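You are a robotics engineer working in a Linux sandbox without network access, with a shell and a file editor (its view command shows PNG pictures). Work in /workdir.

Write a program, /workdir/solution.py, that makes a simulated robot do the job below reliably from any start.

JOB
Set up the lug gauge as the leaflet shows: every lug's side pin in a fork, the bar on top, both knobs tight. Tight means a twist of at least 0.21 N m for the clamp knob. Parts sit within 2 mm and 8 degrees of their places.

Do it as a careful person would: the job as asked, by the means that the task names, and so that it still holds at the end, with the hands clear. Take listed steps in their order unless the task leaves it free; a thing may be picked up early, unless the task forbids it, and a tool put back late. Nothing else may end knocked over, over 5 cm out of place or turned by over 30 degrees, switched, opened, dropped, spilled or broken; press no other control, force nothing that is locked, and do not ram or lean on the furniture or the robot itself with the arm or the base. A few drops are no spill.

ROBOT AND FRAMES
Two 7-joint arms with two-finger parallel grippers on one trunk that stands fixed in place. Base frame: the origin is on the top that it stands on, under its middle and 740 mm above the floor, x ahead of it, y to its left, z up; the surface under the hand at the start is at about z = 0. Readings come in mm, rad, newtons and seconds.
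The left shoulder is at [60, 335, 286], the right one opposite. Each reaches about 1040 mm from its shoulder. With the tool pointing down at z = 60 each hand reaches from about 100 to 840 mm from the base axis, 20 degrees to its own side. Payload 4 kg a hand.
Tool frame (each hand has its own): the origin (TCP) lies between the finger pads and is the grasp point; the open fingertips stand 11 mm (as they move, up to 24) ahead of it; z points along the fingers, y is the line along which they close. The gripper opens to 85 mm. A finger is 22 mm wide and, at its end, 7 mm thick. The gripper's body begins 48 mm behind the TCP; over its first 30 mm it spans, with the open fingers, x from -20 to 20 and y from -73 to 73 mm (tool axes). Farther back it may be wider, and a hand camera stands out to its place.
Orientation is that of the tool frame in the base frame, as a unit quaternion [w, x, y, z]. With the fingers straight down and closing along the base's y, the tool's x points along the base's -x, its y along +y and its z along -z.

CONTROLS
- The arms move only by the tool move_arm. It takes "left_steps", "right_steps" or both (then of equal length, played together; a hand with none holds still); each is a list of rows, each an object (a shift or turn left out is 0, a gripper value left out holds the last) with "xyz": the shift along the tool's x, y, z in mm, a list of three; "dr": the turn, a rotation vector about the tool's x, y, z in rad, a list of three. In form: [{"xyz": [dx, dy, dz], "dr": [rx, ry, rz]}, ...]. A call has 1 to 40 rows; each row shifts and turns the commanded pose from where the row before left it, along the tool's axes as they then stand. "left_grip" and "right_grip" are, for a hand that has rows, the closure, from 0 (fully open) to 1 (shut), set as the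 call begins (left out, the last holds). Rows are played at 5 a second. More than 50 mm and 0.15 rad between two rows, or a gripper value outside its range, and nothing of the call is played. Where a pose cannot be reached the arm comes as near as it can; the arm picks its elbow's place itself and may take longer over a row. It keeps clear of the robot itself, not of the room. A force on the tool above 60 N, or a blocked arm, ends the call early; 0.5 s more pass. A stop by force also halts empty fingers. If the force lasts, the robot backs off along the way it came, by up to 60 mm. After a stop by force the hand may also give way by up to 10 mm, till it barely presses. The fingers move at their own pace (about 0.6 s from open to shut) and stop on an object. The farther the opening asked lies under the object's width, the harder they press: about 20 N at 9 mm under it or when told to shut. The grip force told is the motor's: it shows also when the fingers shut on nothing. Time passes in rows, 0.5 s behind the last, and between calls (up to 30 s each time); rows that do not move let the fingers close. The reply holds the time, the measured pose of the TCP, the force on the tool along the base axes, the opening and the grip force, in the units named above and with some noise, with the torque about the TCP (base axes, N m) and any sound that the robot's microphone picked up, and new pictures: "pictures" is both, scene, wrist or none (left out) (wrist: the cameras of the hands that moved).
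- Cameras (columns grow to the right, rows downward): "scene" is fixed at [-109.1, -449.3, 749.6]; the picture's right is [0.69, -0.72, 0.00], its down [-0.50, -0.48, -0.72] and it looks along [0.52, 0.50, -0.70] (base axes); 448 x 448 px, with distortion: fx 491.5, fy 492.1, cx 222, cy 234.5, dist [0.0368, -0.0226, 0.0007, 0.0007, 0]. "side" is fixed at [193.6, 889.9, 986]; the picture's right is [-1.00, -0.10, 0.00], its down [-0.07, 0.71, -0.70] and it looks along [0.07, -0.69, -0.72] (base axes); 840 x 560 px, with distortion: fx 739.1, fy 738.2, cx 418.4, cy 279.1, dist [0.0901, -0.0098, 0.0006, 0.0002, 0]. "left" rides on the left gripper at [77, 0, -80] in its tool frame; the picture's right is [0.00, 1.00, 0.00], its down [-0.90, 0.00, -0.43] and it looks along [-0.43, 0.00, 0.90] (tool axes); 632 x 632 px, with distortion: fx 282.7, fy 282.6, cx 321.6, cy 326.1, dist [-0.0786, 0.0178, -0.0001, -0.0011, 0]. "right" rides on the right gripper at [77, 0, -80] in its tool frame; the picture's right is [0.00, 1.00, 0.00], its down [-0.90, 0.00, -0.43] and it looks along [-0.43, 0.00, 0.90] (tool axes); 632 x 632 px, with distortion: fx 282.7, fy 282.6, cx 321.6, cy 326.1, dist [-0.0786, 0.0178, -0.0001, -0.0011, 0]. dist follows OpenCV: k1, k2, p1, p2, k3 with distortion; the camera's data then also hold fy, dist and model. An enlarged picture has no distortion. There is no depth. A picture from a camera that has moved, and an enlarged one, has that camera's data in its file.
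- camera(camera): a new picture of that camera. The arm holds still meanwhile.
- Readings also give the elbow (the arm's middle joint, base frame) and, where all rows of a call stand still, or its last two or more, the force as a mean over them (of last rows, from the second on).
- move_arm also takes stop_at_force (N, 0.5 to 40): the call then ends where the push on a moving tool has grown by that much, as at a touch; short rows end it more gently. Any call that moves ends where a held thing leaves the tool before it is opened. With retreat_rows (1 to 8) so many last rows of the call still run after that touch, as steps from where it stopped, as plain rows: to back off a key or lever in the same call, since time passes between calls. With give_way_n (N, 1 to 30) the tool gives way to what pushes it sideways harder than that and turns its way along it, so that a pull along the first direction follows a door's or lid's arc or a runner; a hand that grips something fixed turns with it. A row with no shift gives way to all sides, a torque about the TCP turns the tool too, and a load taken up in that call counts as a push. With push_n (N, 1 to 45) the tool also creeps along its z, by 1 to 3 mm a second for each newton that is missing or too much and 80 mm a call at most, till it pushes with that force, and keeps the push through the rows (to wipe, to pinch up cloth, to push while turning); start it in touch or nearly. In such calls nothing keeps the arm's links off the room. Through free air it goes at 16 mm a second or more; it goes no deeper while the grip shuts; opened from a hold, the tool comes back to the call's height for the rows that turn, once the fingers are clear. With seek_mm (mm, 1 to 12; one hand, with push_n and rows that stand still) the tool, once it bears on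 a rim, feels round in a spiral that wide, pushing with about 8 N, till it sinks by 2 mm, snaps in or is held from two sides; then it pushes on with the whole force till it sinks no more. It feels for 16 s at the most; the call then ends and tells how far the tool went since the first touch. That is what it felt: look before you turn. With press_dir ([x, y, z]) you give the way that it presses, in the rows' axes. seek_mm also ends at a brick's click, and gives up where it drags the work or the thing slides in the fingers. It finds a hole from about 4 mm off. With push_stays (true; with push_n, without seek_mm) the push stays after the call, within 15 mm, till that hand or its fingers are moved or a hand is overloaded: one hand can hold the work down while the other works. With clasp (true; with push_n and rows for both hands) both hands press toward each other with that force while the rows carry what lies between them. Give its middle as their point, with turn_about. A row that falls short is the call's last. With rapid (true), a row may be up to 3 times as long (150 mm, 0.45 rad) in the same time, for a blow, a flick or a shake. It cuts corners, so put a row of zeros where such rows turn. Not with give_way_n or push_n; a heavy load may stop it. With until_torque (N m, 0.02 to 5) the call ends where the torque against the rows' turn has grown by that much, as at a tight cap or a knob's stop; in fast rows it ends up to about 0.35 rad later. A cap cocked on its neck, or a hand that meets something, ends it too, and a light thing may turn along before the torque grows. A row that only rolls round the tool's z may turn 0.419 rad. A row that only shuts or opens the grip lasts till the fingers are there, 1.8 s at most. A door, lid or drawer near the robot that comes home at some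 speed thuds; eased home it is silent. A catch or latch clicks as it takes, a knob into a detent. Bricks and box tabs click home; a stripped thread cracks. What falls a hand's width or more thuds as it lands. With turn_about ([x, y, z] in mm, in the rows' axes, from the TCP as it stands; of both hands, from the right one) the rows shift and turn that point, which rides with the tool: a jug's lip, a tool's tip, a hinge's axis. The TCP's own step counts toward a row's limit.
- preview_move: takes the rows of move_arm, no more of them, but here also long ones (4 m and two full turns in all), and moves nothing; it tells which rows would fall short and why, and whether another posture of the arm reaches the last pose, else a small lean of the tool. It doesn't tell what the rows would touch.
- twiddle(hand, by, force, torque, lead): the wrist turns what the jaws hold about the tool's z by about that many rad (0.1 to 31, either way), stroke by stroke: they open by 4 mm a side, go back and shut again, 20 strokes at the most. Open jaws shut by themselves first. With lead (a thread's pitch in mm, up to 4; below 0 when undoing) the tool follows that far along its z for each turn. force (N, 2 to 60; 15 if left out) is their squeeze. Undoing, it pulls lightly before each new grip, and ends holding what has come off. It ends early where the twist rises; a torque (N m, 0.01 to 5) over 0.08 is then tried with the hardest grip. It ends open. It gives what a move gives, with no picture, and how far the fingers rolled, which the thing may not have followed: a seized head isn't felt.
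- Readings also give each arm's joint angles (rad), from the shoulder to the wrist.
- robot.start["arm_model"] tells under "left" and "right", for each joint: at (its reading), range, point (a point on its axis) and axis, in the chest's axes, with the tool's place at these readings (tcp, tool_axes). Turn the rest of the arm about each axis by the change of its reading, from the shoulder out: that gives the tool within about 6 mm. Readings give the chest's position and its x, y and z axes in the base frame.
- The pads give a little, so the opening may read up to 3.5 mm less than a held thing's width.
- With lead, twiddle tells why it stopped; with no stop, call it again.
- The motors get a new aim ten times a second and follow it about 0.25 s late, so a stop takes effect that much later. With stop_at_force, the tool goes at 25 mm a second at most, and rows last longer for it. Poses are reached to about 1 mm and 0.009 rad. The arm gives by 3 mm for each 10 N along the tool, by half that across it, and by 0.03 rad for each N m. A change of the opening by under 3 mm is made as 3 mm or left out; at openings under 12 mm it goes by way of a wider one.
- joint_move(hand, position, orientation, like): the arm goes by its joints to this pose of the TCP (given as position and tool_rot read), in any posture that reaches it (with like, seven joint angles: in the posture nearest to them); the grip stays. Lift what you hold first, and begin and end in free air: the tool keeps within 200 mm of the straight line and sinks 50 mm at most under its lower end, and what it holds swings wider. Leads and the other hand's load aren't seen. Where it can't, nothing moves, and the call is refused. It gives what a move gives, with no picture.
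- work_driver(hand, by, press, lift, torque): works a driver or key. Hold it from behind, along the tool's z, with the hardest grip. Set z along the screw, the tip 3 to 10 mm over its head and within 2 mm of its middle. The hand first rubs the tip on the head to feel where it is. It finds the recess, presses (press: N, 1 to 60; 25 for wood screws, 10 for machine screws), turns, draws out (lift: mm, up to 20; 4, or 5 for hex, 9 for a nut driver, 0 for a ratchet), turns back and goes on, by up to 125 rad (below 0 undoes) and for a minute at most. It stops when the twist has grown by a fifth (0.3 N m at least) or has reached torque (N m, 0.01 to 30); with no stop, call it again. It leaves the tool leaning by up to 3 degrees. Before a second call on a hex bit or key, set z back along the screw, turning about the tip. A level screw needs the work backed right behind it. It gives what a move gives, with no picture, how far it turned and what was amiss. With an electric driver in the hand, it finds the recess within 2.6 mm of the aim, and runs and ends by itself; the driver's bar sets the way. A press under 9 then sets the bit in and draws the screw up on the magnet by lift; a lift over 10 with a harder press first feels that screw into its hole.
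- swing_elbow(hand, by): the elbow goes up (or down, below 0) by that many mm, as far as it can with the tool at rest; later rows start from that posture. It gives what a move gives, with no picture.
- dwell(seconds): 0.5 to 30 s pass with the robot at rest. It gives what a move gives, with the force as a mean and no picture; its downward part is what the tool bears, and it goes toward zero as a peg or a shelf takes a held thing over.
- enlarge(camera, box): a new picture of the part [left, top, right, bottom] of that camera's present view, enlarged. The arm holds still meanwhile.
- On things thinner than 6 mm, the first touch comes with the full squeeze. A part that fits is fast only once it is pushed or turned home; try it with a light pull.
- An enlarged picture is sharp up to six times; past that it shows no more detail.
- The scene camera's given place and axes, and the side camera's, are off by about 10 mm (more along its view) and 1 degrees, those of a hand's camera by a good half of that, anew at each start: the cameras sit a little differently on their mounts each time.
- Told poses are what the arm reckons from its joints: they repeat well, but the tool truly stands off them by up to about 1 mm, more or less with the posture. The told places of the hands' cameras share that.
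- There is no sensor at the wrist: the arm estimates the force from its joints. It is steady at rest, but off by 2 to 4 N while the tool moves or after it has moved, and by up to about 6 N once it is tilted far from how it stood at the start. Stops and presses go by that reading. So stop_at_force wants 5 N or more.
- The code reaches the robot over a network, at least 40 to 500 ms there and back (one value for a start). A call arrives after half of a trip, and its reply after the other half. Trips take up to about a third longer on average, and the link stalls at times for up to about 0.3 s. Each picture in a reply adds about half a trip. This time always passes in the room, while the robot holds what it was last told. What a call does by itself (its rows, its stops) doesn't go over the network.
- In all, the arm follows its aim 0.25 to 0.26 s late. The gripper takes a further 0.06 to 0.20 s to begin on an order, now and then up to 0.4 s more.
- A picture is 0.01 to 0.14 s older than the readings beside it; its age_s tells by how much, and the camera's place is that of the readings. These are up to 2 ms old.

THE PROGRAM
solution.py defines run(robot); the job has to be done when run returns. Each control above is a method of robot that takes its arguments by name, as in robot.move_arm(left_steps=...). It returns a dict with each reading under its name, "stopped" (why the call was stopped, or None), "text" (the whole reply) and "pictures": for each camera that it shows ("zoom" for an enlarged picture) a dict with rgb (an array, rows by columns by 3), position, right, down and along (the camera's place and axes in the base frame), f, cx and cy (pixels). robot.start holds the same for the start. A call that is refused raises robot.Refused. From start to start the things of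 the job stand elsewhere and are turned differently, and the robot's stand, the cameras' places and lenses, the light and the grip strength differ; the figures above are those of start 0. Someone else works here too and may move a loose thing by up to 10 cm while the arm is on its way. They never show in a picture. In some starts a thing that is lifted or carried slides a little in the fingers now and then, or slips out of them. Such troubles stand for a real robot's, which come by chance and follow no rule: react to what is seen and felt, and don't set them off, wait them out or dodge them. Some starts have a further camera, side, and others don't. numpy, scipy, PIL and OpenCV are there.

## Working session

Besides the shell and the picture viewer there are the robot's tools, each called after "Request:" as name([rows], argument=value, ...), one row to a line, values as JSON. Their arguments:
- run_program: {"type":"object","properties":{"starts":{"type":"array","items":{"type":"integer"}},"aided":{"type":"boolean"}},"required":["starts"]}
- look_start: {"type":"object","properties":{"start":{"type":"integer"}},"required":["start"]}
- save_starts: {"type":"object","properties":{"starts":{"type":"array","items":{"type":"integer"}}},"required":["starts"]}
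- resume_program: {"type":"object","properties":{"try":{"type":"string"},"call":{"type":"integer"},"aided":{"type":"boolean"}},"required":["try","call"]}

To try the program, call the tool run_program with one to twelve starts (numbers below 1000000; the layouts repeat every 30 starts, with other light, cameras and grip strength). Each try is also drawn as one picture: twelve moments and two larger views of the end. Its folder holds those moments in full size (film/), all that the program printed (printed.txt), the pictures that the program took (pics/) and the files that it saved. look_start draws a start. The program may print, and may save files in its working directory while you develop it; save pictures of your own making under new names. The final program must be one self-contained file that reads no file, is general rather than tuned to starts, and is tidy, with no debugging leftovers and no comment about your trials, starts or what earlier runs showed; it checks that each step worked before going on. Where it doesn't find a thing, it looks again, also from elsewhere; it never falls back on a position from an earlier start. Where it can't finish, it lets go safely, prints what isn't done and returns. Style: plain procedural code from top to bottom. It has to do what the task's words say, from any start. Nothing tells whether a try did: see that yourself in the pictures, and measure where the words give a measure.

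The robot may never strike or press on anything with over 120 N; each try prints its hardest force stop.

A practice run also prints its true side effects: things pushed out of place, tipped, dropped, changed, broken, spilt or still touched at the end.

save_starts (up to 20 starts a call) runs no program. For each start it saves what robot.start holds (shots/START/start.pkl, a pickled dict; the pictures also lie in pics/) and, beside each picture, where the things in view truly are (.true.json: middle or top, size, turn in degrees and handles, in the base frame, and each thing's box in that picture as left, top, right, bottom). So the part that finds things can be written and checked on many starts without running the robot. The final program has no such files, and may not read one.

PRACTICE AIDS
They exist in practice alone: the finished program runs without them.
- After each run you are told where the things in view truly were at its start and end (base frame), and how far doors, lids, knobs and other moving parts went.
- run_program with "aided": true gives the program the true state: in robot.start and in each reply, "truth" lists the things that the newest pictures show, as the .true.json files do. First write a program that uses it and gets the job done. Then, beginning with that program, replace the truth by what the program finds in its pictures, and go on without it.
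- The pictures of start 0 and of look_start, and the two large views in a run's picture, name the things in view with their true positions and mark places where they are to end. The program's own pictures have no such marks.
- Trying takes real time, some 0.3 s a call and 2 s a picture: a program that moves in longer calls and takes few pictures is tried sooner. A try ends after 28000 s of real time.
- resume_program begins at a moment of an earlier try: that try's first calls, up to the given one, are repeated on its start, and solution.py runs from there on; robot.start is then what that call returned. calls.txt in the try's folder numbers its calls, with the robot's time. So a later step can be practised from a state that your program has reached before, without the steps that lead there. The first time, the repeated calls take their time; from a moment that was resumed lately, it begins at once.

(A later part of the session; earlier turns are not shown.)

```bash
cd /workdir && wc -l src/* && cat build.py && cat src/h_job.py
```

```text
  114 src/a_geo.py
  110 src/b_models.py
  236 src/c_vis.py
  100 src/d_find.py
  254 src/e_arm.py
  164 src/f_survey.py
  146 src/g_plan.py
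  460 src/h_job.py
   51 src/z_dev.py
 1635 total
import glob,sys,re
# build.py final | dev [markfile [experiment.py]]
src=''.join(open(f).read() for f in sorted(glob.glob('/workdir/src/[a-y]_*.py')))
if sys.argv[1]=='final':
    src=''.join(l for l in src.splitlines(True) if '# DBG' not in l)
else:
    src+=open('/workdir/src/z_dev.py').read()+f"RESUME = {['/workdir/'+m for m in sys.argv[2].split(',')] if len(sys.argv)>2 else None!r}\n"
    if len(sys.argv)>3: src+=open(sys.argv[3]).read()
compile(src,'solution.py','exec'); open('/workdir/solution.py','w').write(src); print(len(src.splitlines()),'lines')


# ---------------------------------------------------------------- taking a part

def close_look(job, kind, centre):
    """Looks at what lies near centre; returns its place if it is a loose part of this kind."""
    centre = np.r_[centre[:2], max(centre[2], job['board'][2, 3] + 4)]
    radius = MODELS[kind]['radius']
    views = look_twice(job, centre, radius + 20)
    if not views:
        return None
    tilts = (0,) if radius > 100 else (0, 15) if radius > 30 else (0, 18, 36)
    T, share = locate(kind, views, centre, 18, tilts, covers=[(MODELS['base'], job['base'], 0.0)])
    share *= not clashes(job, kind, T)
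    if share < 0.47:
        tumbled = locate_tumbled(kind, views, centre, lambda P: in_seats(job, kind, P))
        if tumbled[1] > (share if radius < 30 else 0.5):
            T, share = tumbled
    log('close', kind, job['hand'], ypr(T), round(share, 2))  # DBG
    dbg('close', views, [(kind, T)])  # DBG
    if share < (0.41 if radius < 30 else 0.36) or clashes(job, kind, T):
        return None
    return T if kind not in LUG_SIDE or lug_colour(views, T) == kind else None


def find_part(job, kind):
    """The place of the next loose part of this kind; it is taken off the lists of sightings."""
    for _ in range(min(len(job['loose'][kind]), missing(job, kind) + 5)):
        T = close_look(job, kind, middle(kind, job['loose'][kind].pop(0)))
        if T is not None:
            for k, found in job['loose'].items():
                found[:] = [U for U in found if norm((middle(k, U) - middle(kind, T))[:2]) > 12]
            return T
    raise Trouble(f'no {kind} part was found')


def excess_width(job, hand, way):
    """How much wider the fingers stand than on the part's two faces."""
    excess = job['now'][hand + '_width'] - way['width']
    if not -min(4, way['width'] / 2) < excess < 4:
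        raise Trouble('the part is not between the fingers')
    return excess


def pick(job, kind, T, plan, lift=25):
    """Grips the part, notes its place in the tool's frame and lifts it."""
    hand, way = plan['hand'], plan['way']
    travel(job, hand, T @ plan['come'] @ at(z=-40), way['open'])
    view = picture(job, hand, middle(kind, T), min(MODELS[kind]['radius'] + 8, 110))
    T0 = T  # DBG
    T, share = fit_pose(kind, [view], T, [1, 1, 0.5, 0.02, 0.02, 0.05], [1, 0.6, 0.3, 0.2, 0.15])
    log('pregrasp', T[:3, 3] - T0[:3, 3], np.degrees(rotvec(T @ inv(T0))), round(share, 2))  # DBG
    dbg('pre', [view], [(kind, T)])  # DBG
    if share < 0.35:
        raise Trouble('the part is no longer where it was')
    move(job, hand, [T @ plan['come'] @ at(z=-17)])
    if press_on(job, hand, T @ plan['come']) > 2:
        job['wary'] += 1
        raise Trouble('the fingers met something')
    held = inv(tool_of(job, hand)) @ T
    fingers(job, hand, 0)
    log('grip', job['now'][hand + '_width'], job['now'][hand + '_finger_force'], job['now'][hand + '_wrist_force'])  # DBG
    if excess_width(job, hand, way) < 0.7:
        axis, centre = held[:3, :3] @ way['axis'], put(held, way['centre'])
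        square = turn(np.cross(axis, [0, np.sign(axis[1]), 0])) @ held[:3, :3]
        held = frame(square, centre * [1, 0, 1] - square @ way['centre'])
    job['held'] = {'kind': kind, 'way': way, 'from': T, 'T': held}
    job['last'] = kind, T
    move(job, hand, [at(z=lift) @ job['aim'][hand]])


def release(job, hand):
    """Opens the fingers and draws them back; the part's place becomes the first one to look at again."""
    held, job['held'] = job['held'], None
    job['last'] = held['kind'], tool_of(job, hand) @ held['T']
    fingers(job, hand, held['way']['open'])
    move(job, hand, [job['aim'][hand] @ at(z=-30)])


def set_down(job, hand, place):
    """Lowers the held part onto the board till it touches, and lets go."""
    goal = place @ inv(job['held']['T'])
    travel(job, hand, at(z=18) @ goal)
    press_on(job, hand, at(z=-2.5) @ goal, 8)
    release(job, hand)


def let_go(job):
    """Frees the working hand: what it still holds is put down on the bare board, or else where it came from."""
    hand, held = job['hand'], job['held']
    if held and job['now'][hand + '_width'] > 2:
        T = tool_of(job, hand) @ held['T']
        places = free_places(job, held['kind'], turn([0, 0, -bearing(T[:, 0])]) @ T[:3, :3])
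        try:
            set_down(job, hand, min(places or [held['from']], key=lambda place: strain(hand, place @ inv(held['T']))))
            return
        except Trouble as trouble:
            print('While putting a part down:', trouble)
    job['held'] = None
    fingers(job, hand, job['now'][hand + '_width'] + 8)
    play(job, {hand: route(job, hand, [job['aim'][hand] @ at(z=-30)])})


# ---------------------------------------------------------------- setting a part

# Heights (mm) above its seat at which a part is lined up, and the radius that the pictures take in.
HOVERS = {'red': (24, 12), 'white': (24, 12), 'gold': (20, 8), 'black': (20, 8), 'bar': (40, 28), 'knob': (40, 19)}
SIGHTS = {'red': 75, 'white': 75, 'gold': 36, 'black': 36, 'bar': 150, 'knob': 60}
SEAT_TURNS = {'bar': (0, np.pi), 'knob': np.arange(12) * np.pi / 6}
THREAD_START = 7.5


def held_place(kind, view, held, wide):
    """The held part's place in the tool's frame, as the view shows it, and the share of its edges found."""
    T, pivot = view['tool'] @ held, view['tool'] @ at(*middle(kind, held))

    def refit(spread, guesses):
        shift, _ = max((fit_group([(kind, T)], [view], pivot, spread, [1, 0.6, 0.3], guess=g) for g in guesses), key=lambda f: f[1])
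        last, share = fit_group([(kind, shift @ T)], [view], pivot, spread, [0.25, 0.15, 0.12])
        return inv(view['tool']) @ last @ shift @ T, share
    pitches = np.linspace(-0.2, 0.2, 3 + 2 * int(MODELS[kind]['radius'] / 25))
    square = refit([2, 0.3, 2, 0.01, 0.15, 0.01], grid([0], [0], (0, -3, 3, 6), [0], pitches, [0]) if wide else [np.zeros(6)])
    if kind not in LUG_SIDE or square[1] > 0.55:
        return square
    # The pads give, so a lug that was taken aslant may stay so.
    aslant = refit([3, 1, 3, 0.1, 0.3, 0.1], grid((-2, 2), [0], (-4, 0, 4), (-0.1, 0, 0.1), (-0.25, 0, 0.25), [0]))
    return aslant if aslant[1] > square[1] + 0.08 else square


def support_of(job, kind, seat):
    """What a part is lined up by, with places in the base's frame."""
    if kind in LUG_SIDE:
        return [(k, T) for k, T in job['placed'] if k in BLOCK_SIDE and T[0, 3] * seat[0, 3] > 0]
    return [('base', np.eye(4))] + [(k, T) for k, T in job['placed'] if (k == 'bar' if kind == 'knob' else k != kind)]


def base_place(job, kind, seat, view, base, covers):
    """The base's place as this view shows it near the seat, and the share of edges found."""
    def refit(T, rise, sigmas):
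        things = [(k, T @ U) for k, U in support_of(job, kind, seat)]
        shift, share = fit_group(things, [view], at(*(T @ seat)[:3, 3]), [2, 2, rise, 0.002, 0.002, 0.02], sigmas, covers)
        return shift @ T, share
    fits = [refit(at(x, y) @ base, 0.01, [1.2, 0.7, 0.4]) for x, y in [(0, 0), *grid((-1.8, 1.8), (-1.8, 1.8))]]
    return refit(max(fits, key=lambda f: f[1])[0], 0.7, [0.4, 0.25, 0.15])


def line_up(job, hand, seat):
    """Brings the held part just over its seat; returns the tool's pose that seats it, and the base's place."""
    held, base = job['held'], job['base']
    kind = held['kind']
    for k, lift in enumerate(HOVERS[kind]):
        goal = at(z=lift) @ base @ seat @ inv(held['T'])
        if norm((goal - job['aim'][hand])[:2, 3]) < 12:
            move(job, hand, [goal])
        else:
            travel(job, hand, goal)
        if excess_width(job, hand, held['way']) > 0.7:
            raise Trouble('the part sits askew in the fingers')
        view = picture(job, hand, put(base @ seat, [0, 0, lift / 2 + 5]), SIGHTS[kind])
        h0, b0 = held['T'], base  # DBG
        T, share = held_place(kind, view, held['T'], not k)
        base, ground = base_place(job, kind, seat, view, base, [(MODELS[kind], view['tool'] @ T, 1.0)])
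        log('hover', lift, 'held', middle(kind, T) - middle(kind, h0), np.degrees(rotvec(T @ inv(h0))), round(share, 2),  # DBG
            'base', (base @ seat - b0 @ seat)[:3, 3], np.degrees(rotvec(base @ inv(b0)))[2].round(2), round(ground, 2), job['now'][hand + '_width'])  # DBG
        dbg('hover', [view], [(kind, view['tool'] @ T)] + [(k, base @ U) for k, U in support_of(job, kind, seat)])  # DBG
        if kind in LUG_SIDE and ground < 0.36:
            take_back(job, *support_of(job, kind, seat)[0])
        if share < 0.3 or ground < 0.2:
            raise Trouble('the part or its seat is not as expected')
        held['T'] = T
    return base @ seat @ inv(held['T']), base


def is_seated(job, kind, seat, hand, base):
    """Whether a fresh view shows the part in its seat."""
    view = picture(job, hand, middle(kind, base @ seat), SIGHTS[kind])
    base, _ = base_place(job, kind, seat, view, base, [(MODELS[kind], base @ seat, 1.0)])
    above = [(MODELS[k], base @ U, 0.5) for k, U in job['placed'] if U[2, 3] > seat[2, 3] + 1]
    T, share = fit_pose(kind, [view], base @ seat, [1, 1, 0.5, 0.05, 0.05, 0.05], [0.8, 0.5, 0.3, 0.2, 0.15], above)
    off = inv(base @ seat) @ T
    log('seated', off[:3, 3], np.degrees(rotvec(off)), round(share, 2))  # DBG
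    dbg('seated', [view], [(kind, T)])  # DBG
    corners, limit = MODELS[kind]['corners'], 2.6 if kind in BLOCK_SIDE else 1.6
    return share > 0.42 and norm(off[:3, 3]) < limit and norm(put(off, corners) - corners, axis=1).max() < limit + 0.9


def is_set(job, kind, seat):
    """Whether a look from above shows the part in its seat, or a knob on its stud."""
    if kind == 'knob':
        return knob_rise(job, seat) < THREAD_START + 2
    return is_seated(job, kind, seat, look_down(job, (job['base'] @ seat)[:3, 3], 90), job['base'])


def catch_studs(job, hand, goal, radius):
    """Circles the held bar down over the studs' tips; tells whether both ends are seen to have gone on.

    Pressed down with one end still on a stud's top, the bar would tip in the fingers and jam.
    """
    held, tips = job['held'], STUD_TOP - BAR_SEAT[2, 3]
    for depth, rows in ((3.5, 72), (6.5, 36)):
        start, k = (job['aim'][hand] - goal)[2, 3], np.arange(1, rows + 1)
        r = radius * np.minimum(1, np.minimum(k, rows - k) / 5) * (0.8 + 0.2 * np.cos(0.3 * k))
        sway = np.c_[r * np.cos(0.8 * k), r * np.sin(0.8 * k), start + (tips - depth - start) * k / rows]
        poses = [at(*s) @ goal @ at(yaw=a) for s, a in zip(sway, 0.004 * r * np.sin(0.47 * k))]
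        if play(job, {hand: [job['aim'][hand]] + poses}):
            return False
        view = picture(job, hand, middle('bar', job['aim'][hand] @ held['T']), SIGHTS['bar'])
        T, share = held_place('bar', view, held['T'], True)
        ends = put(inv(goal @ held['T']) @ view['tool'] @ T, [[-STUD_X, 0, 0], [STUD_X, 0, 0]])[:, 2] - tips
        log('  catch', depth, ends, round(share, 2), job['now'][hand + '_wrist_force'], (rotvec(inv(goal) @ view['tool']) * 1000).round())  # DBG
        if share < 0.3 or ends.min() > -2 or np.ptp(ends) > 8:
            return False
    return ends.max() < -2.5


def insert(job, hand, goal, slack):
    """Presses the held part down to the goal, feeling for the way in where it catches; tells whether it got there."""
    for push in (press_on, press_on, feel_in, feel_in, feel_in):
        lack = push(job, hand, goal, 10)
        log('lack', round(lack, 2))  # DBG
        if lack < slack:
            return True
    return False


def place(job, hand, seat):
    """Puts the held part into its seat, and a knob onto the start of its stud's thread."""
    kind = job['held']['kind']
    rise, slack = THREAD_START * (kind == 'knob'), 3.3 if kind in LUG_SIDE else 1.8
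    for attempt in range(4):
        goal, base = line_up(job, hand, seat)
        job['last'] = kind, at(z=5) @ base @ seat
        settle(job, hand, at(z=HOVERS[kind][1] - 1.5) @ goal)
        if kind == 'bar' and not catch_studs(job, hand, goal, 1.8 + 0.6 * attempt):
            continue
        if insert(job, hand, at(z=rise) @ goal, slack):
            release(job, hand)
            if is_set(job, kind, seat) if kind == 'knob' else is_seated(job, kind, seat, hand, base):
                return
            break
    raise Trouble(f'the {kind} part did not go into its seat')


def hangs_aslant(job, T):
    """Whether the bar at T has one end down its stud and the other one up on the second stud's top."""
    off = inv(job['base'] @ BAR_SEAT) @ T
    return norm(off[:2, 3]) < 5 and abs(off[1, 0]) < 0.04 and abs(off[2, 0]) > 0.04


def shake_down(job, T):
    """Raises a slanting bar's low end and swings the high end onto its stud; lifted by its middle, it would bind."""
    low = -np.sign(T[2, 0])
    options = [(cost, hand, dict(grasp, come=at(100 * low) @ grasp['come'], shut=at(100 * low) @ grasp['shut']))
               for cost, hand, grasp in pick_options(job, 'bar', T)]
    plan = plan_carry(job, 'bar', T, options, [T])
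    if plan:
        hand = plan['hand']
        pick(job, 'bar', T, plan, 3)
        stud = at(*put(T, [low * STUD_X, 0, 5])[:2], job['base'][2, 3], bearing(T[:, 0]))
        tool = at(-low * STUD_X) @ inv(job['held']['T'])
        swings = 0.0005 * np.arange(64) * np.sin(np.arange(64) * 0.3)
        move(job, hand, [stud @ at(0, 0, STUD_TOP - 5, a) @ tool for a in swings])
        press_on(job, hand, stud @ at(z=BAR_SEAT[2, 3]) @ tool)
        release(job, hand)


def tick_off(job, kind, seat):
    job['placed'].append((kind, seat))
    job['last'], job['wary'] = None, 0


def take_back(job, kind, seat):
    """Counts a part that has left its seat as loose again."""
    job['placed'] = [step for step in job['placed'] if not np.allclose(step[1], seat)]
    job['last'] = kind, job['base'] @ seat
    raise Trouble(f'a {kind} part has left its seat')


def set_part(job, kind, seat):
    """Brings a loose part to its seat, setting it down on the way where one grip does not do."""
    for _ in range(7):
        T = find_part(job, kind)
        if kind == 'bar' and hangs_aslant(job, T):
            shake_down(job, T)
            raise Trouble('the bar hung aslant on the studs')
        if kind == 'bar' and not over_base(job, kind, T):
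            review_lugs(job)
        options = pick_options(job, kind, T)
        plan = plan_carry(job, kind, T, options, [job['base'] @ seat @ at(yaw=a) for a in SEAT_TURNS.get(kind, (0,))])
        if plan:
            pick(job, kind, T, plan)
            place(job, plan['hand'], inv(job['base']) @ plan['goal'])
            tick_off(job, kind, seat)
            return
        plan = plan_aside(job, kind, T, options)
        if plan:
            pick(job, kind, T, plan)
            set_down(job, plan['hand'], plan['goal'])
            job['loose'][kind].insert(0, plan['goal'])
        elif missing(job, kind) > 1:
            job['loose'][kind].insert(missing(job, kind) - 1, T)
        else:
            job['last'] = kind, T
            break
    raise Trouble(f'no grasp fits the {kind} part')


def look_down(job, point, height):
    """Brings the hand that reaches best over the point, with its camera square to the bar."""
    poses = [(hand, upright(*point[:2], point[2] + height, bearing(job['base'][:, 1]) + a)) for hand in HANDS for a in (0, np.pi)]
    hand, T = min(poses, key=lambda p: strain(*p) + 0.3 * abs(twist_of(*p)) + 0.7 * (p[0] != job['hand']))
    take_turn(job, hand)
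    now = job['aim'][hand]
    if norm((now - T)[:2, 3]) < 12 and now[2, 2] < -0.99:
        move(job, hand, [at(z=T[2, 3] - now[2, 3]) @ now, T], 55)
    else:
        travel(job, hand, T, 55)
    return hand


def review_lugs(job):
    """Looks at every lug again before the bar covers it; one that has left its seat counts as loose."""
    for kind, side in LUG_SIDE.items():
        hand = look_down(job, put(job['base'], [55 * side, 0, 0]), 100)
        for seat in [seat for k, seat in job['placed'] if k == kind]:
            if not is_seated(job, kind, seat, hand, job['base']):
                take_back(job, kind, seat)


# ---------------------------------------------------------------- the knobs

LEAD, NEAR_BAR = 1.25, 1.3
KNOB_ROOM = make_body([lathe(0, 0, [(15, 0), (15, 23)])])


def knob_rise(job, seat):
    """How far (mm) the knob on this stud stands above the bar, as a fresh view shows it; infinite with none."""
    place = job['base'] @ seat
    hand = look_down(job, place[:3, 3], 55)
    view = picture(job, hand, middle('knob', place), SIGHTS['knob'])
    fits = [fit_group([('bar', job['base'] @ BAR_SEAT)], [view], at(*place[:3, 3], bearing(job['base'][:, 0])),
                      [2, 2, 0.7, 0.002, 0.002, 0.02], [1, 0.6, 0.4, 0.25, 0.15], [(KNOB_ROOM, place, 0.5)], guess)
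            for guess in grid((-2, 0, 2), (-3, -1.5, 0, 1.5, 3), [0], [0], [0], [0])]
    shift, ground = max(fits, key=lambda f: f[1])
    fits = [fit_pose('knob', [view], shift @ place @ at(z=z, yaw=yaw), [0.1, 0.1, 2, 0.005, 0.005, 0.2], [0.8, 0.5, 0.3, 0.2, 0.15])
            for z, yaw in grid((0, 2.5, 5, 7.5), (0, 0.17, 0.35))]
    T, share = max(fits, key=lambda f: f[1])
    log('rise', hand, '+-'[int(seat[0, 3] < 0)], (inv(shift @ place) @ T)[:3, 3], round(share, 2), 'bar', (shift @ place - place)[:3, 3], round(ground, 2), job['now']['time_s'])  # DBG
    dbg('rise', [view], [('knob', T), ('bar', shift @ job['base'] @ BAR_SEAT)])  # DBG
    if share < 0.3 or ground < 0.4:
        return np.inf
    job['base'] = at(*(shift @ place - place)[:2, 3]) @ job['base']
    return (inv(shift @ place) @ T)[2, 3]


def turn_knob(job, seat, rise, by, torque):
    """Turns the knob that the hand stands over; tells whether its twist rose to the torque."""
    if rise == np.inf:
        take_back(job, 'knob', seat)
    hand = job['hand']
    goal = frame(job['aim'][hand][:3, :3], put(job['base'] @ seat, [0, 0, rise + 6 + tip_z(28.8)]))
    move(job, hand, [at(z=12) @ goal], 40)
    settle(job, hand, goal)
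    job['now'] = job['robot'].twiddle(hand=hand, by=by, lead=LEAD, torque=torque)
    job['aim'][hand] = tool_of(job, hand)
    log('twiddle', round(by, 1), torque, (inv(goal) @ job['aim'][hand])[:3, 3], [l for l in job['now']['text'].split('\n') if not l.startswith(('left_', 'right_', 'chest'))])  # DBG
    return 'rose to the torque' in (job['now']['stopped'] or '')


def run_down(job, seats):
    """Screws the knobs down by turns, always the higher one: one that went ahead would rock the bar over its lug."""
    rises = [THREAD_START + 1] * 2
    for _ in range(30):
        k = int(rises[1] >= rises[0])
        rise = knob_rise(job, seats[k])
        by = np.clip((rise - NEAR_BAR) / LEAD * 2 * np.pi, 2.2, 18)
        if turn_knob(job, seats[k], rise, by, 0.15) and rise < 2.5:
            return seats[k], seats[1 - k]
        rises[k] = rise - by / (2 * np.pi) * LEAD
    raise Trouble('a knob does not run down its stud')


def tighten(job, seat):
    """Twists the knob well past the 0.21 N m asked for; a weak grip slips over its corners and must do with less."""
    for torque in (0.34, 0.34, 0.3, 0.27, 0.24):
        if turn_knob(job, seat, knob_rise(job, seat), 6, torque):
            return
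    raise Trouble('a knob does not come tight')


def clamp(job):
    """Runs both knobs down, tightens them in turn and checks that they and the bar sit right."""
    last, first = run_down(job, [seat for _, seat in STEPS[-2:]])
    mark(job, 'down')  # DBG
    for seat in (first, last, first):
        tighten(job, seat)
    if max(abs(knob_rise(job, seat)) for seat in (first, last)) > 1.8:
        raise Trouble('a knob is tight but not down on the bar')
    if not is_set(job, 'bar', BAR_SEAT):
        raise Trouble('the bar does not lie level')


# ---------------------------------------------------------------- the job

def take_stock(job):
    """Surveys the table. The part that was handled last may sit in its seat after all.

    Else it is sought first where it was, and then on the gauge, where it would be in the way of the others.
    """
    survey(job)
    if job['last'] and is_set(job, *steps_left(job)[0]):
        tick_off(job, *steps_left(job)[0])
    if job['last']:
        (kind, T), job['last'] = job['last'], None
        found = job['loose'][kind]
        first = [k for k, U in enumerate(found) if over_base(job, kind, U)][:2]
        found[:] = [T] + [found[k] for k in first] + [U for k, U in enumerate(found) if k not in first]


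def work(job):
    """Does the leaflet's steps that are left."""
    while steps_left(job):
        kind, seat = steps_left(job)[0]
        mark(job, 'step')  # DBG
        log('=====', kind, job['now']['time_s'])  # DBG
        set_part(job, kind, seat)
    mark(job, 'clamp')  # DBG
    clamp(job)


def run(robot):
    start = robot.start
    job = {'robot': robot, 'now': start, 'hand': 'left', 'surveys': 0, 'base': None, 'loose': {}, 'placed': [],
           'held': None, 'last': None, 'wary': 0,
           'lens': {hand: start['pictures'][hand] for hand in HANDS}, 'skew': {hand: np.eye(4) for hand in HANDS}}
    job['aim'] = {hand: tool_of(job, hand) for hand in HANDS}
    job['mount'] = {hand: inv(tool_of(job, hand)) @ told_place(job['lens'][hand]) for hand in HANDS}
    job['finger_views'] = calibrate_on_fingers(job)
    persist(job)


def persist(job):
    """Works through the job; after a mishap it frees the hand, looks at everything again and goes on."""
    done, setbacks = False, {}
    while not done and max(setbacks.values(), default=0) < 6:
        try:
            take_stock(job)
            work(job)
            done = True
        except (Trouble, job['robot'].Refused) as trouble:
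            print('Setback:', trouble)
            log('TROUBLE', trouble, job['now']['time_s'])  # DBG
            setbacks[len(job['placed'])] = setbacks.get(len(job['placed']), 0) + 1
            let_go(job)
    for hand in HANDS:
        play(job, {hand: route(job, hand, overhead(job['aim'][hand], parking(hand)))})
    if done:
        print('The gauge is set up and both knobs are tight.')
    else:
        print('Not done. Parts not set:', ', '.join(kind for kind, _ in steps_left(job)) or 'none', '- the knobs may not be tight.')
```

```bash
cd /workdir && cat src/g_plan.py src/e_arm.py
```

```text
# ---------------------------------------------------------------- choosing a grasp

def hold(axis, centre, width, spare, depths, slides, cost=0.0, least_pitch=0.0):
    """Two faces to grip: the fingers close along axis, open by spare, and reach past centre by a depth."""
    return {'axis': np.array(axis, float), 'centre': np.array(centre, float), 'width': width, 'open': width + spare,
            'depths': depths, 'slides': slides, 'cost': cost, 'pitches': PITCHES[np.abs(PITCHES) >= least_pitch]}


PITCHES = np.radians([0, 7, -7] + [k * a for a in range(15, 181, 15) for k in (1, -1)])
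ROLLS = np.radians([0, 6, -6, 12, -12])
LUG_HOLDS = [hold((1, 0, 0), (0, 0, 8), 10, 7, (3.3, 2.2, 5, 0.5), (0, 2.5, -2.5, 5, -5, 8, -8)),
             hold((0, 1, 0), (14, 0, 1.2), 11, 7, (4, 2, 6), (0, 3, -3, 6, -6), 6.0),
             hold((0, 1, 0), (0, 0, 6.63), 11, 6, (-3.5,), (0, 3, -3, 6, -6), 7.0, 2.5)]
BLOCK_HOLDS = [hold((0, 1, 0), (0, 0, 6), 49, spare, (3.5, 1), (0, 10, -10, 20, -20, 30, -30), cost)
               for spare, cost in ((12, 0.0), (6, 1.5))]
HOLDS = {**{lug: LUG_HOLDS + [hold((1, 0, 0), (0, 11.5 * side, 6.63), 3.9, 7, (3, 1), (0, 6, -6), 14.0, 0.7)]
            for lug, side in LUG_SIDE.items()},
         'red': BLOCK_HOLDS, 'white': BLOCK_HOLDS,
         'bar': [hold((0, 1, 0), (0, 0, 5), 18, spare, (3, 1), (0, 12, -12), cost) for spare, cost in ((10, 0.0), (6, 1.5))],
         'knob': [hold((np.cos(a), np.sin(a), 0), (0, 0, 10), 28.8, 10, (4, 2, 0.5), (0, 6, -6))
                  for a in np.radians(np.arange(15, 180, 30))]}
# Ways to set down a part that lies on its head, so that it stays turned halfway: (rotation, height of letting go).
HALFWAY = {'knob': [(turn([a, 0, 0]) @ turn([0, 0, b]), 0) for a, b in np.radians(grid((90, 99), range(15, 360, 30)))],
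           **{lug: [(turn([0, -np.pi / 2, 0]), 0), (turn([side * np.pi / 2, 0, 0]), 0), (turn([0, -2.02, 0]), 6)]
              for lug, side in LUG_SIDE.items()}}
# The table, and the room that the leaflet may take behind the board, in the board's frame.
SURROUNDS = make_body([box(-900, 900, -600, 600, -60, -10),
                       np.array([[x, y, z] for x in (-310, 310) for y, z in ((150, -10), (345, 265), (400, -10))])])


@lru_cache
def gripper(width):
    above = [box(-20, 20, -45, 45, -78, -48), lathe(0, 0, [(45, -78), (45, -200)], 8), box(45, 100, -24, 24, -120, -62)]
    return make_model(finger_solids(width) + above, spacing=3)


def clearance(width, T, obstacles):
    """The least gap (mm, up to 5) between the gripper at T and the obstacles (body, place)."""
    hand, least = gripper(width), 5.0
    points = put(T, hand['P'])
    for body, place in obstacles:
        P = put(inv(place), points)
        P = P[((P > body['corners'].min(0) - 5) & (P < body['corners'].max(0) + 5)).all(1)]
        if len(P):
            least = min(least, gap_to(body, P).min(), gap_to(hand, put(inv(T) @ place, body['corners'])).min())
    return least


def obstacles_of(job, taken):
    """All that stands about, as (body, place), but for the one part of the kind that is being taken."""
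    loose = [(kind, T) for kind, found in job['loose'].items() for T in found[:max(0, missing(job, kind) - (kind == taken))]]
    return [(SURROUNDS, job['board']), (MODELS['board'], job['board'])] + [(MODELS[k], T) for k, T in on_base(job) + loose]


def free_places(job, kind, R):
    """Roomy places on the bare board for a part that rests turned by R, at any yaw, where both hands reach well."""
    model, board = MODELS[kind], job['board']
    centre, eye = board[:3, 3], put(board, [0, 0, 1e5])
    bare = shadow(BOARD_SLAB, board, eye, centre, 250, 2)
    for body, place in [(BOARD_PADS, board)] + obstacles_of(job, kind)[2:]:
        bare *= 1 - shadow(body, place, eye, centre, 250, 2)
    room = 2 * cv2.distanceTransform(bare.astype(np.uint8), cv2.DIST_L2, 3)
    rest = frame(R, -R @ model['mid'])
    spots = put(board, grid(range(-285, 286, 15), range(-120, 121, 10), [-put(rest, model['corners'])[:, 2].min()]))
    places = []
    for yaw in bearing(board[:, 0]) + np.arange(12) * np.pi / 6:
        outline = put(at(yaw=yaw) @ rest, model['P'][::3])
        u = ((spots[:, None] + outline - centre)[..., :2] / 2 + 250).astype(int)
        gaps = np.minimum(room[u[..., 1], u[..., 0]].min(1), min(40, 900 / model['radius'] + 8))
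        merits = gaps - 0.03 * norm(spots[:, :2] - [340, 0], axis=1)
        places += [(merits[k], at(*spots[k], yaw) @ rest) for k in np.argsort(-merits)[:2] if gaps[k] > 5]
    return [place for merit, place in places if merit > max(m for m, _ in places) - 6]


def grasps(kind, T):
    """Ways to grip a part that lies at T. The pads undo a roll as they shut, so 'shut' may differ from 'come'."""
    for way in HOLDS[kind]:
        for y in (way['axis'], -way['axis']):
            level = frame(np.c_[np.cross(y, [0, 0, -1]), y, [0, 0, -1]], way['centre'])
            for pitch, roll in grid(way['pitches'], ROLLS):
                shut = level @ step_of([0, 0, 0, 0, pitch, 0])
                come = shut @ step_of([0, 0, 0, roll, 0, 0])
                if (T @ come)[2, 2] > -0.57:
                    continue
                for depth in way['depths']:
                    for slide in way['slides']:
                        back = at(slide, 0, depth - tip_z(way['width']))
                        cost = way['cost'] + 4 * min(abs(pitch), 0.5) + 22 * abs(roll) + 0.1 * abs(slide)
                        cost += 1.2 * (way['depths'][0] - depth if depth <= way['depths'][0] else 0.5)
                        yield {'way': way, 'come': come @ back, 'shut': shut @ back, 'pitch': pitch, 'cost': cost}


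def pick_options(job, kind, T):
    """(cost, hand, grasp) for each grasp of the part at T that a hand can take, the cheapest first."""
    options = [(grasp['cost'] + strain(hand, T @ grasp['come']) + 0.7 * (hand != job['hand']), hand, grasp)
               for grasp in grasps(kind, T) for hand in HANDS]
    return sorted((option for option in options if option[0] < np.inf), key=lambda option: option[0])


def crowding(job, width, tool, obstacles):
    """The cost of having the open fingers close to things; it grows with each setback."""
    gap = clearance(width, tool, obstacles)
    return np.inf if gap < 0.7 else 1.5 * (1 + job['wary']) * max(0, min(2.2 + job['wary'], 5) - gap)


def plan_carry(job, kind, T, options, goals):
    """The best hand and grasp to take a part from T to one of the goals, or None."""
    obstacles, plans = obstacles_of(job, kind), []
    for cost, hand, grasp in options:
        if not goals or len(plans) > 5 and cost > sorted(p['cost'] for p in plans)[5]:
            break
        width = grasp['way']['open']
        if 'crowding' not in grasp:
            grasp['crowding'] = crowding(job, width, T @ grasp['come'], obstacles + [(MODELS[kind], T)])
        if grasp['crowding'] < np.inf:
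            ease, k = min((strain(hand, goal @ grasp['shut']), k) for k, goal in enumerate(goals))
            if ease < np.inf:
                cost += ease + grasp['crowding'] + crowding(job, width, goals[k] @ grasp['shut'], obstacles)
                cost += min(crowding(job, grasp['way']['width'], goals[k] @ grasp['shut'], obstacles), 2.5)
                plans += [dict(grasp, cost=cost, hand=hand, goal=goals[k])] * int(cost < np.inf)
    for plan in sorted(plans, key=lambda p: p['cost'])[:12]:
        hand, pick, drop = plan['hand'], T @ plan['come'], plan['goal'] @ plan['shut']
        take_turn(job, hand)
        if reachable(job, hand, overhead(tool_of(job, hand), pick) + overhead(pick, drop)):
            log('plan', hand, round(plan['cost'], 1), 'pitch', round(np.degrees(plan['pitch'])), 'tcp', plan['come'][:3, 3], 'open', plan['way']['open'],  # DBG
                'twist', round(twist_of(hand, pick), 2), round(twist_of(hand, drop), 2), 'span', norm(reach_of(hand, pick)).round())  # DBG
            return plan
    return None


def plan_aside(job, kind, T, options):
    """A carry that sets the part down where and how it is easier to take again, or None.

    It is stood upright if that can be done, a part on its head is turned halfway, or else it is only swung round.
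    Where the hand cannot lean far enough, the part is let go tipped and settles by itself.
    """
    tips = [turn(np.multiply(axis, a)) for a in (0.45, -0.45, 0.62, -0.62) for axis in ((1, 0, 0), (0, 1, 0))]
    halfway = HALFWAY.get(kind, []) if tilt_of(T) > 1.8 else []
    for R, height in [(R, 0) for R in [np.eye(3)] + tips] + halfway + [(R, 6) for R in tips[:4]]:
        plan = plan_carry(job, kind, T, options, [at(z=height) @ place for place in free_places(job, kind, R)])
        if plan:
            return plan
    swung = [place for place in free_places(job, kind, T[:3, :3]) if is_near(place, at(yaw=1.5) @ T, np.inf, 0.6)]
    return plan_carry(job, kind, T, options, swung)


# ---------------------------------------------------------------- arms and their cameras

HANDS = {'left': 1, 'right': -1}
TRAVEL_Z = 130.0
FULL_WIDTH = 85.2


class Trouble(Exception):
    """A step did not work."""


def other(hand):
    return 'right' if hand == 'left' else 'left'


def upright(x, y, z, way=0.0):
    """The tool pointing down, with its camera toward the bearing way."""
    return at(x, y, z, way) @ np.diag([1.0, -1, -1, 1])


def tool_of(job, hand):
    w, x, y, z = job['now'][hand + '_tool_rot']
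    return frame(Rotation.from_quat([x, y, z, w]).as_matrix(), job['now'][hand + '_position'])


def shoulder(hand):
    return np.array([60.0, 335.0 * HANDS[hand], 286.0])


def reach_of(hand, T):
    """The line from the shoulder to the wrist."""
    return T[:3, 3] - 309.5 * T[:3, 2] - shoulder(hand)


def twist_of(hand, T):
    """How far the camera is turned from facing outward, which is about what the last joint has to give."""
    way = bearing(reach_of(hand, T))
    swing = np.cross(T[:3, 2], [0, 0, -1])
    level = turn(swing / (norm(swing) + 1e-9) * np.arccos(np.clip(-T[2, 2], -1, 1)))
    return wrap(bearing(level @ T[:3, 0]) - way)


def strain(hand, T):
    """How awkward this pose of the tool is for the arm; infinite where it is out of reach."""
    reach, twist, lean = reach_of(hand, T), abs(twist_of(hand, T)), np.pi - tilt_of(T)
    room = norm((put(T, [[77, 0, -80], [20, 0, -200]]) - shoulder(other(hand)))[:, :2], axis=1).min()
    if norm(reach) < 250 or norm(reach[:2]) > 712 or twist > 2.75 or lean > 0.96 or room < 100:
        return np.inf
    stretch = max(0, 275 - norm(reach)) / 25 + max(0, norm(reach) - 620) / 30 + max(0, 160 - room) / 15
    stretch += max(0, -HANDS[hand] * reach[1] - 540) / 20
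    return stretch + 1.5 * max(0, twist - 1.7) + 2 * lean ** 2


def between(A, B):
    """Poses on the straight way from A to B, a row apart, without A."""
    shift, spin = B[:3, 3] - A[:3, 3], rotvec(inv(A) @ B)
    count = int(max(norm(shift) / 46, norm(spin) / 0.14)) + 1
    return [frame(A[:3, :3] @ turn(spin * t), A[:3, 3] + shift * t) for t in np.arange(1, count + 1) / count]


def path(hand, A, B, twist=None):
    """Poses from A on to B that keep off the arm's own foot and within the last joint's range."""
    start = twist_of(hand, A)
    if twist is not None:
        start = twist + wrap(start - twist)
    spin = twist_of(hand, B) - start + wrap(bearing(reach_of(hand, B)) - bearing(reach_of(hand, A)))
    lean = rotvec((turn([0, 0, spin]) @ A[:3, :3]).T @ B[:3, :3])
    least = min(norm(reach_of(hand, A)[:2]), norm(reach_of(hand, B)[:2]), 260)
    poses = [A]
    for t in np.linspace(0, 1, int(max(norm(B[:3, 3] - A[:3, 3]) / 35, (abs(spin) + norm(lean)) / 0.13)) + 2)[1:]:
        T = frame(turn([0, 0, spin * t]) @ A[:3, :3] @ turn(lean * t), A[:3, 3] + t * (B[:3, 3] - A[:3, 3]))
        out = reach_of(hand, T)[:2]
        T[:2, 3] += out * max(0, least / norm(out) - 1)
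        poses += between(poses[-1], T)
    return poses[1:]


def route(job, hand, stops):
    """Poses from the hand's present aim through the stops."""
    poses = [job['aim'][hand]]
    twist = -HANDS[hand] * job['now'][hand + '_joint angles'][6]
    for B in stops:
        poses += path(hand, poses[-1], B, twist if len(poses) == 1 else None)
    return poses


def overhead(A, B):
    """The stops on the way from A to B over everything on the table."""
    return [at(z=TRAVEL_Z - T[2, 3]) @ T for T in (A, B) if T[2, 3] < TRAVEL_Z - 8] + [B]


def rows_of(poses):
    return [{'xyz': D[:3, 3].tolist(), 'dr': rotvec(D).tolist()} for D in (inv(a) @ b for a, b in zip(poses, poses[1:]))]


def reachable(job, hand, stops):
    poses = route(job, hand, stops)
    rows = rows_of([poses[k] for k in np.unique(np.linspace(0, len(poses) - 1, 40).round().astype(int))])
    reply = job['robot'].preview_move(**{hand + '_steps': rows})
    if 'every row is in reach' not in reply['text']: log('preview', reply['text'][:600])  # DBG
    return 'every row is in reach' in reply['text']


def play(job, paths, width=None, **options):
    """Moves the hands through their poses, with the fingers going to width; tells why it stopped, if it did."""
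    rows = {hand: rows_of(poses) for hand, poses in paths.items()}
    count = max(map(len, rows.values())) + 1
    if width is not None:
        options.update({hand + '_grip': float(np.clip(1 - width / FULL_WIDTH, 0, 1)) for hand in paths})
    for k in range(0, count, 40):
        steps = {hand + '_steps': (r + [{}] * count)[k:min(count, k + 40)] for hand, r in rows.items()}
        job['now'] = job['robot'].move_arm(**steps, **options)
        if job['now']['stopped']:
            log('STOP', job['now']['stopped'], job['now']['time_s'])  # DBG
            break
    for hand, poses in paths.items():
        lost = job['now']['stopped'] or not is_near(poses[-1], tool_of(job, hand), 6, 0.06)
        job['aim'][hand] = tool_of(job, hand) if lost else poses[-1]
    return job['now']['stopped']


def move(job, hand, stops, width=None):
    """Through the stops in free air. The readings, which scatter round the commanded pose, then correct the aim."""
    stopped = play(job, {hand: route(job, hand, stops)}, width)
    T, off = tool_of(job, hand), inv(stops[-1]) @ tool_of(job, hand)
    if stopped or not is_near(stops[-1], T, 6, 0.06):
        log('MISS', ypr(stops[-1]), off[:3, 3], rotvec(off), job['now'][hand + '_joint angles'], job['now']['text'][-500:])  # DBG
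        raise Trouble(stopped or 'the arm fell short of its aim')
    nearer = stops[-1] @ step_of(np.r_[0.3 * off[:3, 3], 0.2 * rotvec(off)])
    job['aim'][hand] = nearer if is_near(stops[-1], T, 2.5, 0.02) else T


def travel(job, hand, goal, width=None):
    move(job, hand, overhead(job['aim'][hand], goal), width)


def settle(job, hand, goal):
    """Goes to a goal close by, and again while the tool stands too far beside it."""
    for _ in range(4):
        move(job, hand, [goal])
        off = inv(goal) @ tool_of(job, hand)
        log('  settle', off[:3, 3], (rotvec(off) * 1000).round())  # DBG
        if norm(off[:2, 3]) < 0.65 and abs(rotvec(off)[2]) < 0.005:
            break


def press_on(job, hand, goal, force=10):
    """Straight on to the goal or till a touch, and eases off there; returns how far (mm) the tool lacked."""
    way = goal[:3, 3] - job['aim'][hand][:3, 3]
    way /= norm(way)
    stopped = play(job, {hand: route(job, hand, [goal])}, stop_at_force=force)
    lack = (goal[:3, 3] - tool_of(job, hand)[:3, 3]) @ way
    e = inv(goal) @ tool_of(job, hand)  # DBG
    log('  press', e[:3, 3], (rotvec(e) * 1000).round(), job['now'][hand + '_wrist_force'])  # DBG
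    if not stopped and lack > 1.5:
        play(job, {hand: [goal, at(*(0.5 - lack) * way) @ goal]})
    return lack


def take_posture(job, hand, angles):
    """Brings the arm to rest, by its joints, in the posture nearest to these angles that keeps the tool where it is."""
    now, robot = job['now'], job['robot']
    with suppress(robot.Refused):
        job['now'] = robot.joint_move(hand=hand, position=now[hand + '_position'], orientation=now[hand + '_tool_rot'],
                                      like=[float(a) for a in angles])
    log('posture', hand, now[hand + '_joint angles'], job['now'][hand + '_joint angles'], job['now']['stopped'])  # DBG


def feel_in(job, hand, goal, force):
    """Presses down and feels round for the way in; returns how far (mm) the tool then stands above the goal."""
    down = -job['aim'][hand][2, :3]
    job['now'] = job['robot'].move_arm(**{hand + '_steps': [{}] * 3}, push_n=force, seek_mm=3, press_dir=down.tolist())
    job['aim'][hand] = tool_of(job, hand)
    e = inv(goal) @ tool_of(job, hand)  # DBG
    log('  feel', e[:3, 3], (rotvec(e) * 1000).round(), job['now'][hand + '_wrist_force'], job['now']['stopped'], [l for l in job['now']['text'].split('\n') if not l.startswith(('left_', 'right_', 'chest'))])  # DBG
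    if not job['now']['stopped']:
        # The arm still strains toward where it felt last.
        take_posture(job, hand, job['now'][hand + '_joint angles'])
    return (tool_of(job, hand) - goal)[2, 3]


def fingers(job, hand, width):
    play(job, {hand: [job['aim'][hand]] * 3}, width)


def parking(hand):
    return upright(360, 600 * HANDS[hand], 260)


def raise_elbow(job, hand):
    """Swings the elbow up. A shoulder or wrist that has flipped over costs reach, so it is turned back beside the work."""
    if abs(job['now'][hand + '_joint angles'][2]) > 0.4:
        job['now'] = job['robot'].swing_elbow(hand=hand, by=200)
    q, home = job['now'][hand + '_joint angles'], parking(hand)
    if abs(q[2]) > 2 or abs(q[4]) > 2 or q[5] < -0.5:
        play(job, {hand: route(job, hand, overhead(job['aim'][hand], home))})
        first, last = -HANDS[hand] * bearing(reach_of(hand, home)), -HANDS[hand] * twist_of(hand, home)
        take_posture(job, hand, [first, 0.2, 0, 1.7, 0, 1.25, last])


def take_turn(job, hand):
    """Makes room for this hand to work."""
    idle = other(hand)
    if norm((tool_of(job, idle) - parking(idle))[:3, 3]) > 20:
        travel(job, idle, parking(idle))
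    job['hand'] = hand
    raise_elbow(job, hand)


def told_place(pic):
    return frame(np.c_[pic['right'], pic['down'], pic['along']], pic['position'])


def view_of(job, hand, pic):
    told = told_place(pic)
    return make_view(pic, told @ job['skew'][hand], told @ inv(job['mount'][hand]), job['now'][hand + '_width'])


def enlarged(job, hand, box):
    return view_of(job, hand, job['robot'].enlarge(camera=hand, box=[int(b) for b in box])['pictures']['zoom'])


def picture(job, hand, point, radius):
    """An enlarged view of what lies within radius (mm) of the point."""
    lens = job['lens'][hand]
    C = put(inv(tool_of(job, hand) @ job['mount'][hand] @ job['skew'][hand]), point)
    r2 = (C[0] ** 2 + C[1] ** 2) / C[2] ** 2
    u = C[:2] / C[2] * (1 + lens['dist'][0] * r2 + lens['dist'][1] * r2 ** 2) * lens['f'] + [lens['cx'], lens['cy']]
    size = lens['rgb'].shape[0]
    half = int(np.clip(radius * lens['f'] / C[2], size / 12 + 1, size / 2 - 1))
    u = np.clip(u, half, size - half).astype(int)
    return enlarged(job, hand, [u[0] - half, u[1] - half, u[0] + half, u[1] + half])


def look_twice(job, centre, radius):
    """Close views from two sides of what lies within radius (mm) of centre; none if no hand gets there."""
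    options = []
    for hand in HANDS:
        spot = upright(*centre[:2], 170 if radius > 120 else TRAVEL_Z, bearing(centre - shoulder(hand)))
        for x, y in grid(range(-90, 91, 30), (0, 40, -40)):
            stops = [spot @ at(x - 27, y + 55 * side) for side in (-1, 1)]
            cost = max(strain(hand, T) for T in stops) + np.hypot(x, y) / 25 + 0.7 * (hand != job['hand'])
            options += [(cost, hand, stops)] * int(cost < np.inf)
    for _, hand, stops in sorted(options, key=lambda option: option[0])[:10]:
        take_turn(job, hand)
        if reachable(job, hand, overhead(job['aim'][hand], stops[0]) + stops[1:]):
            views = []
            for T in stops:
                travel(job, hand, T, FULL_WIDTH)
                views.append(picture(job, hand, centre, radius))
            return views
    return []
```

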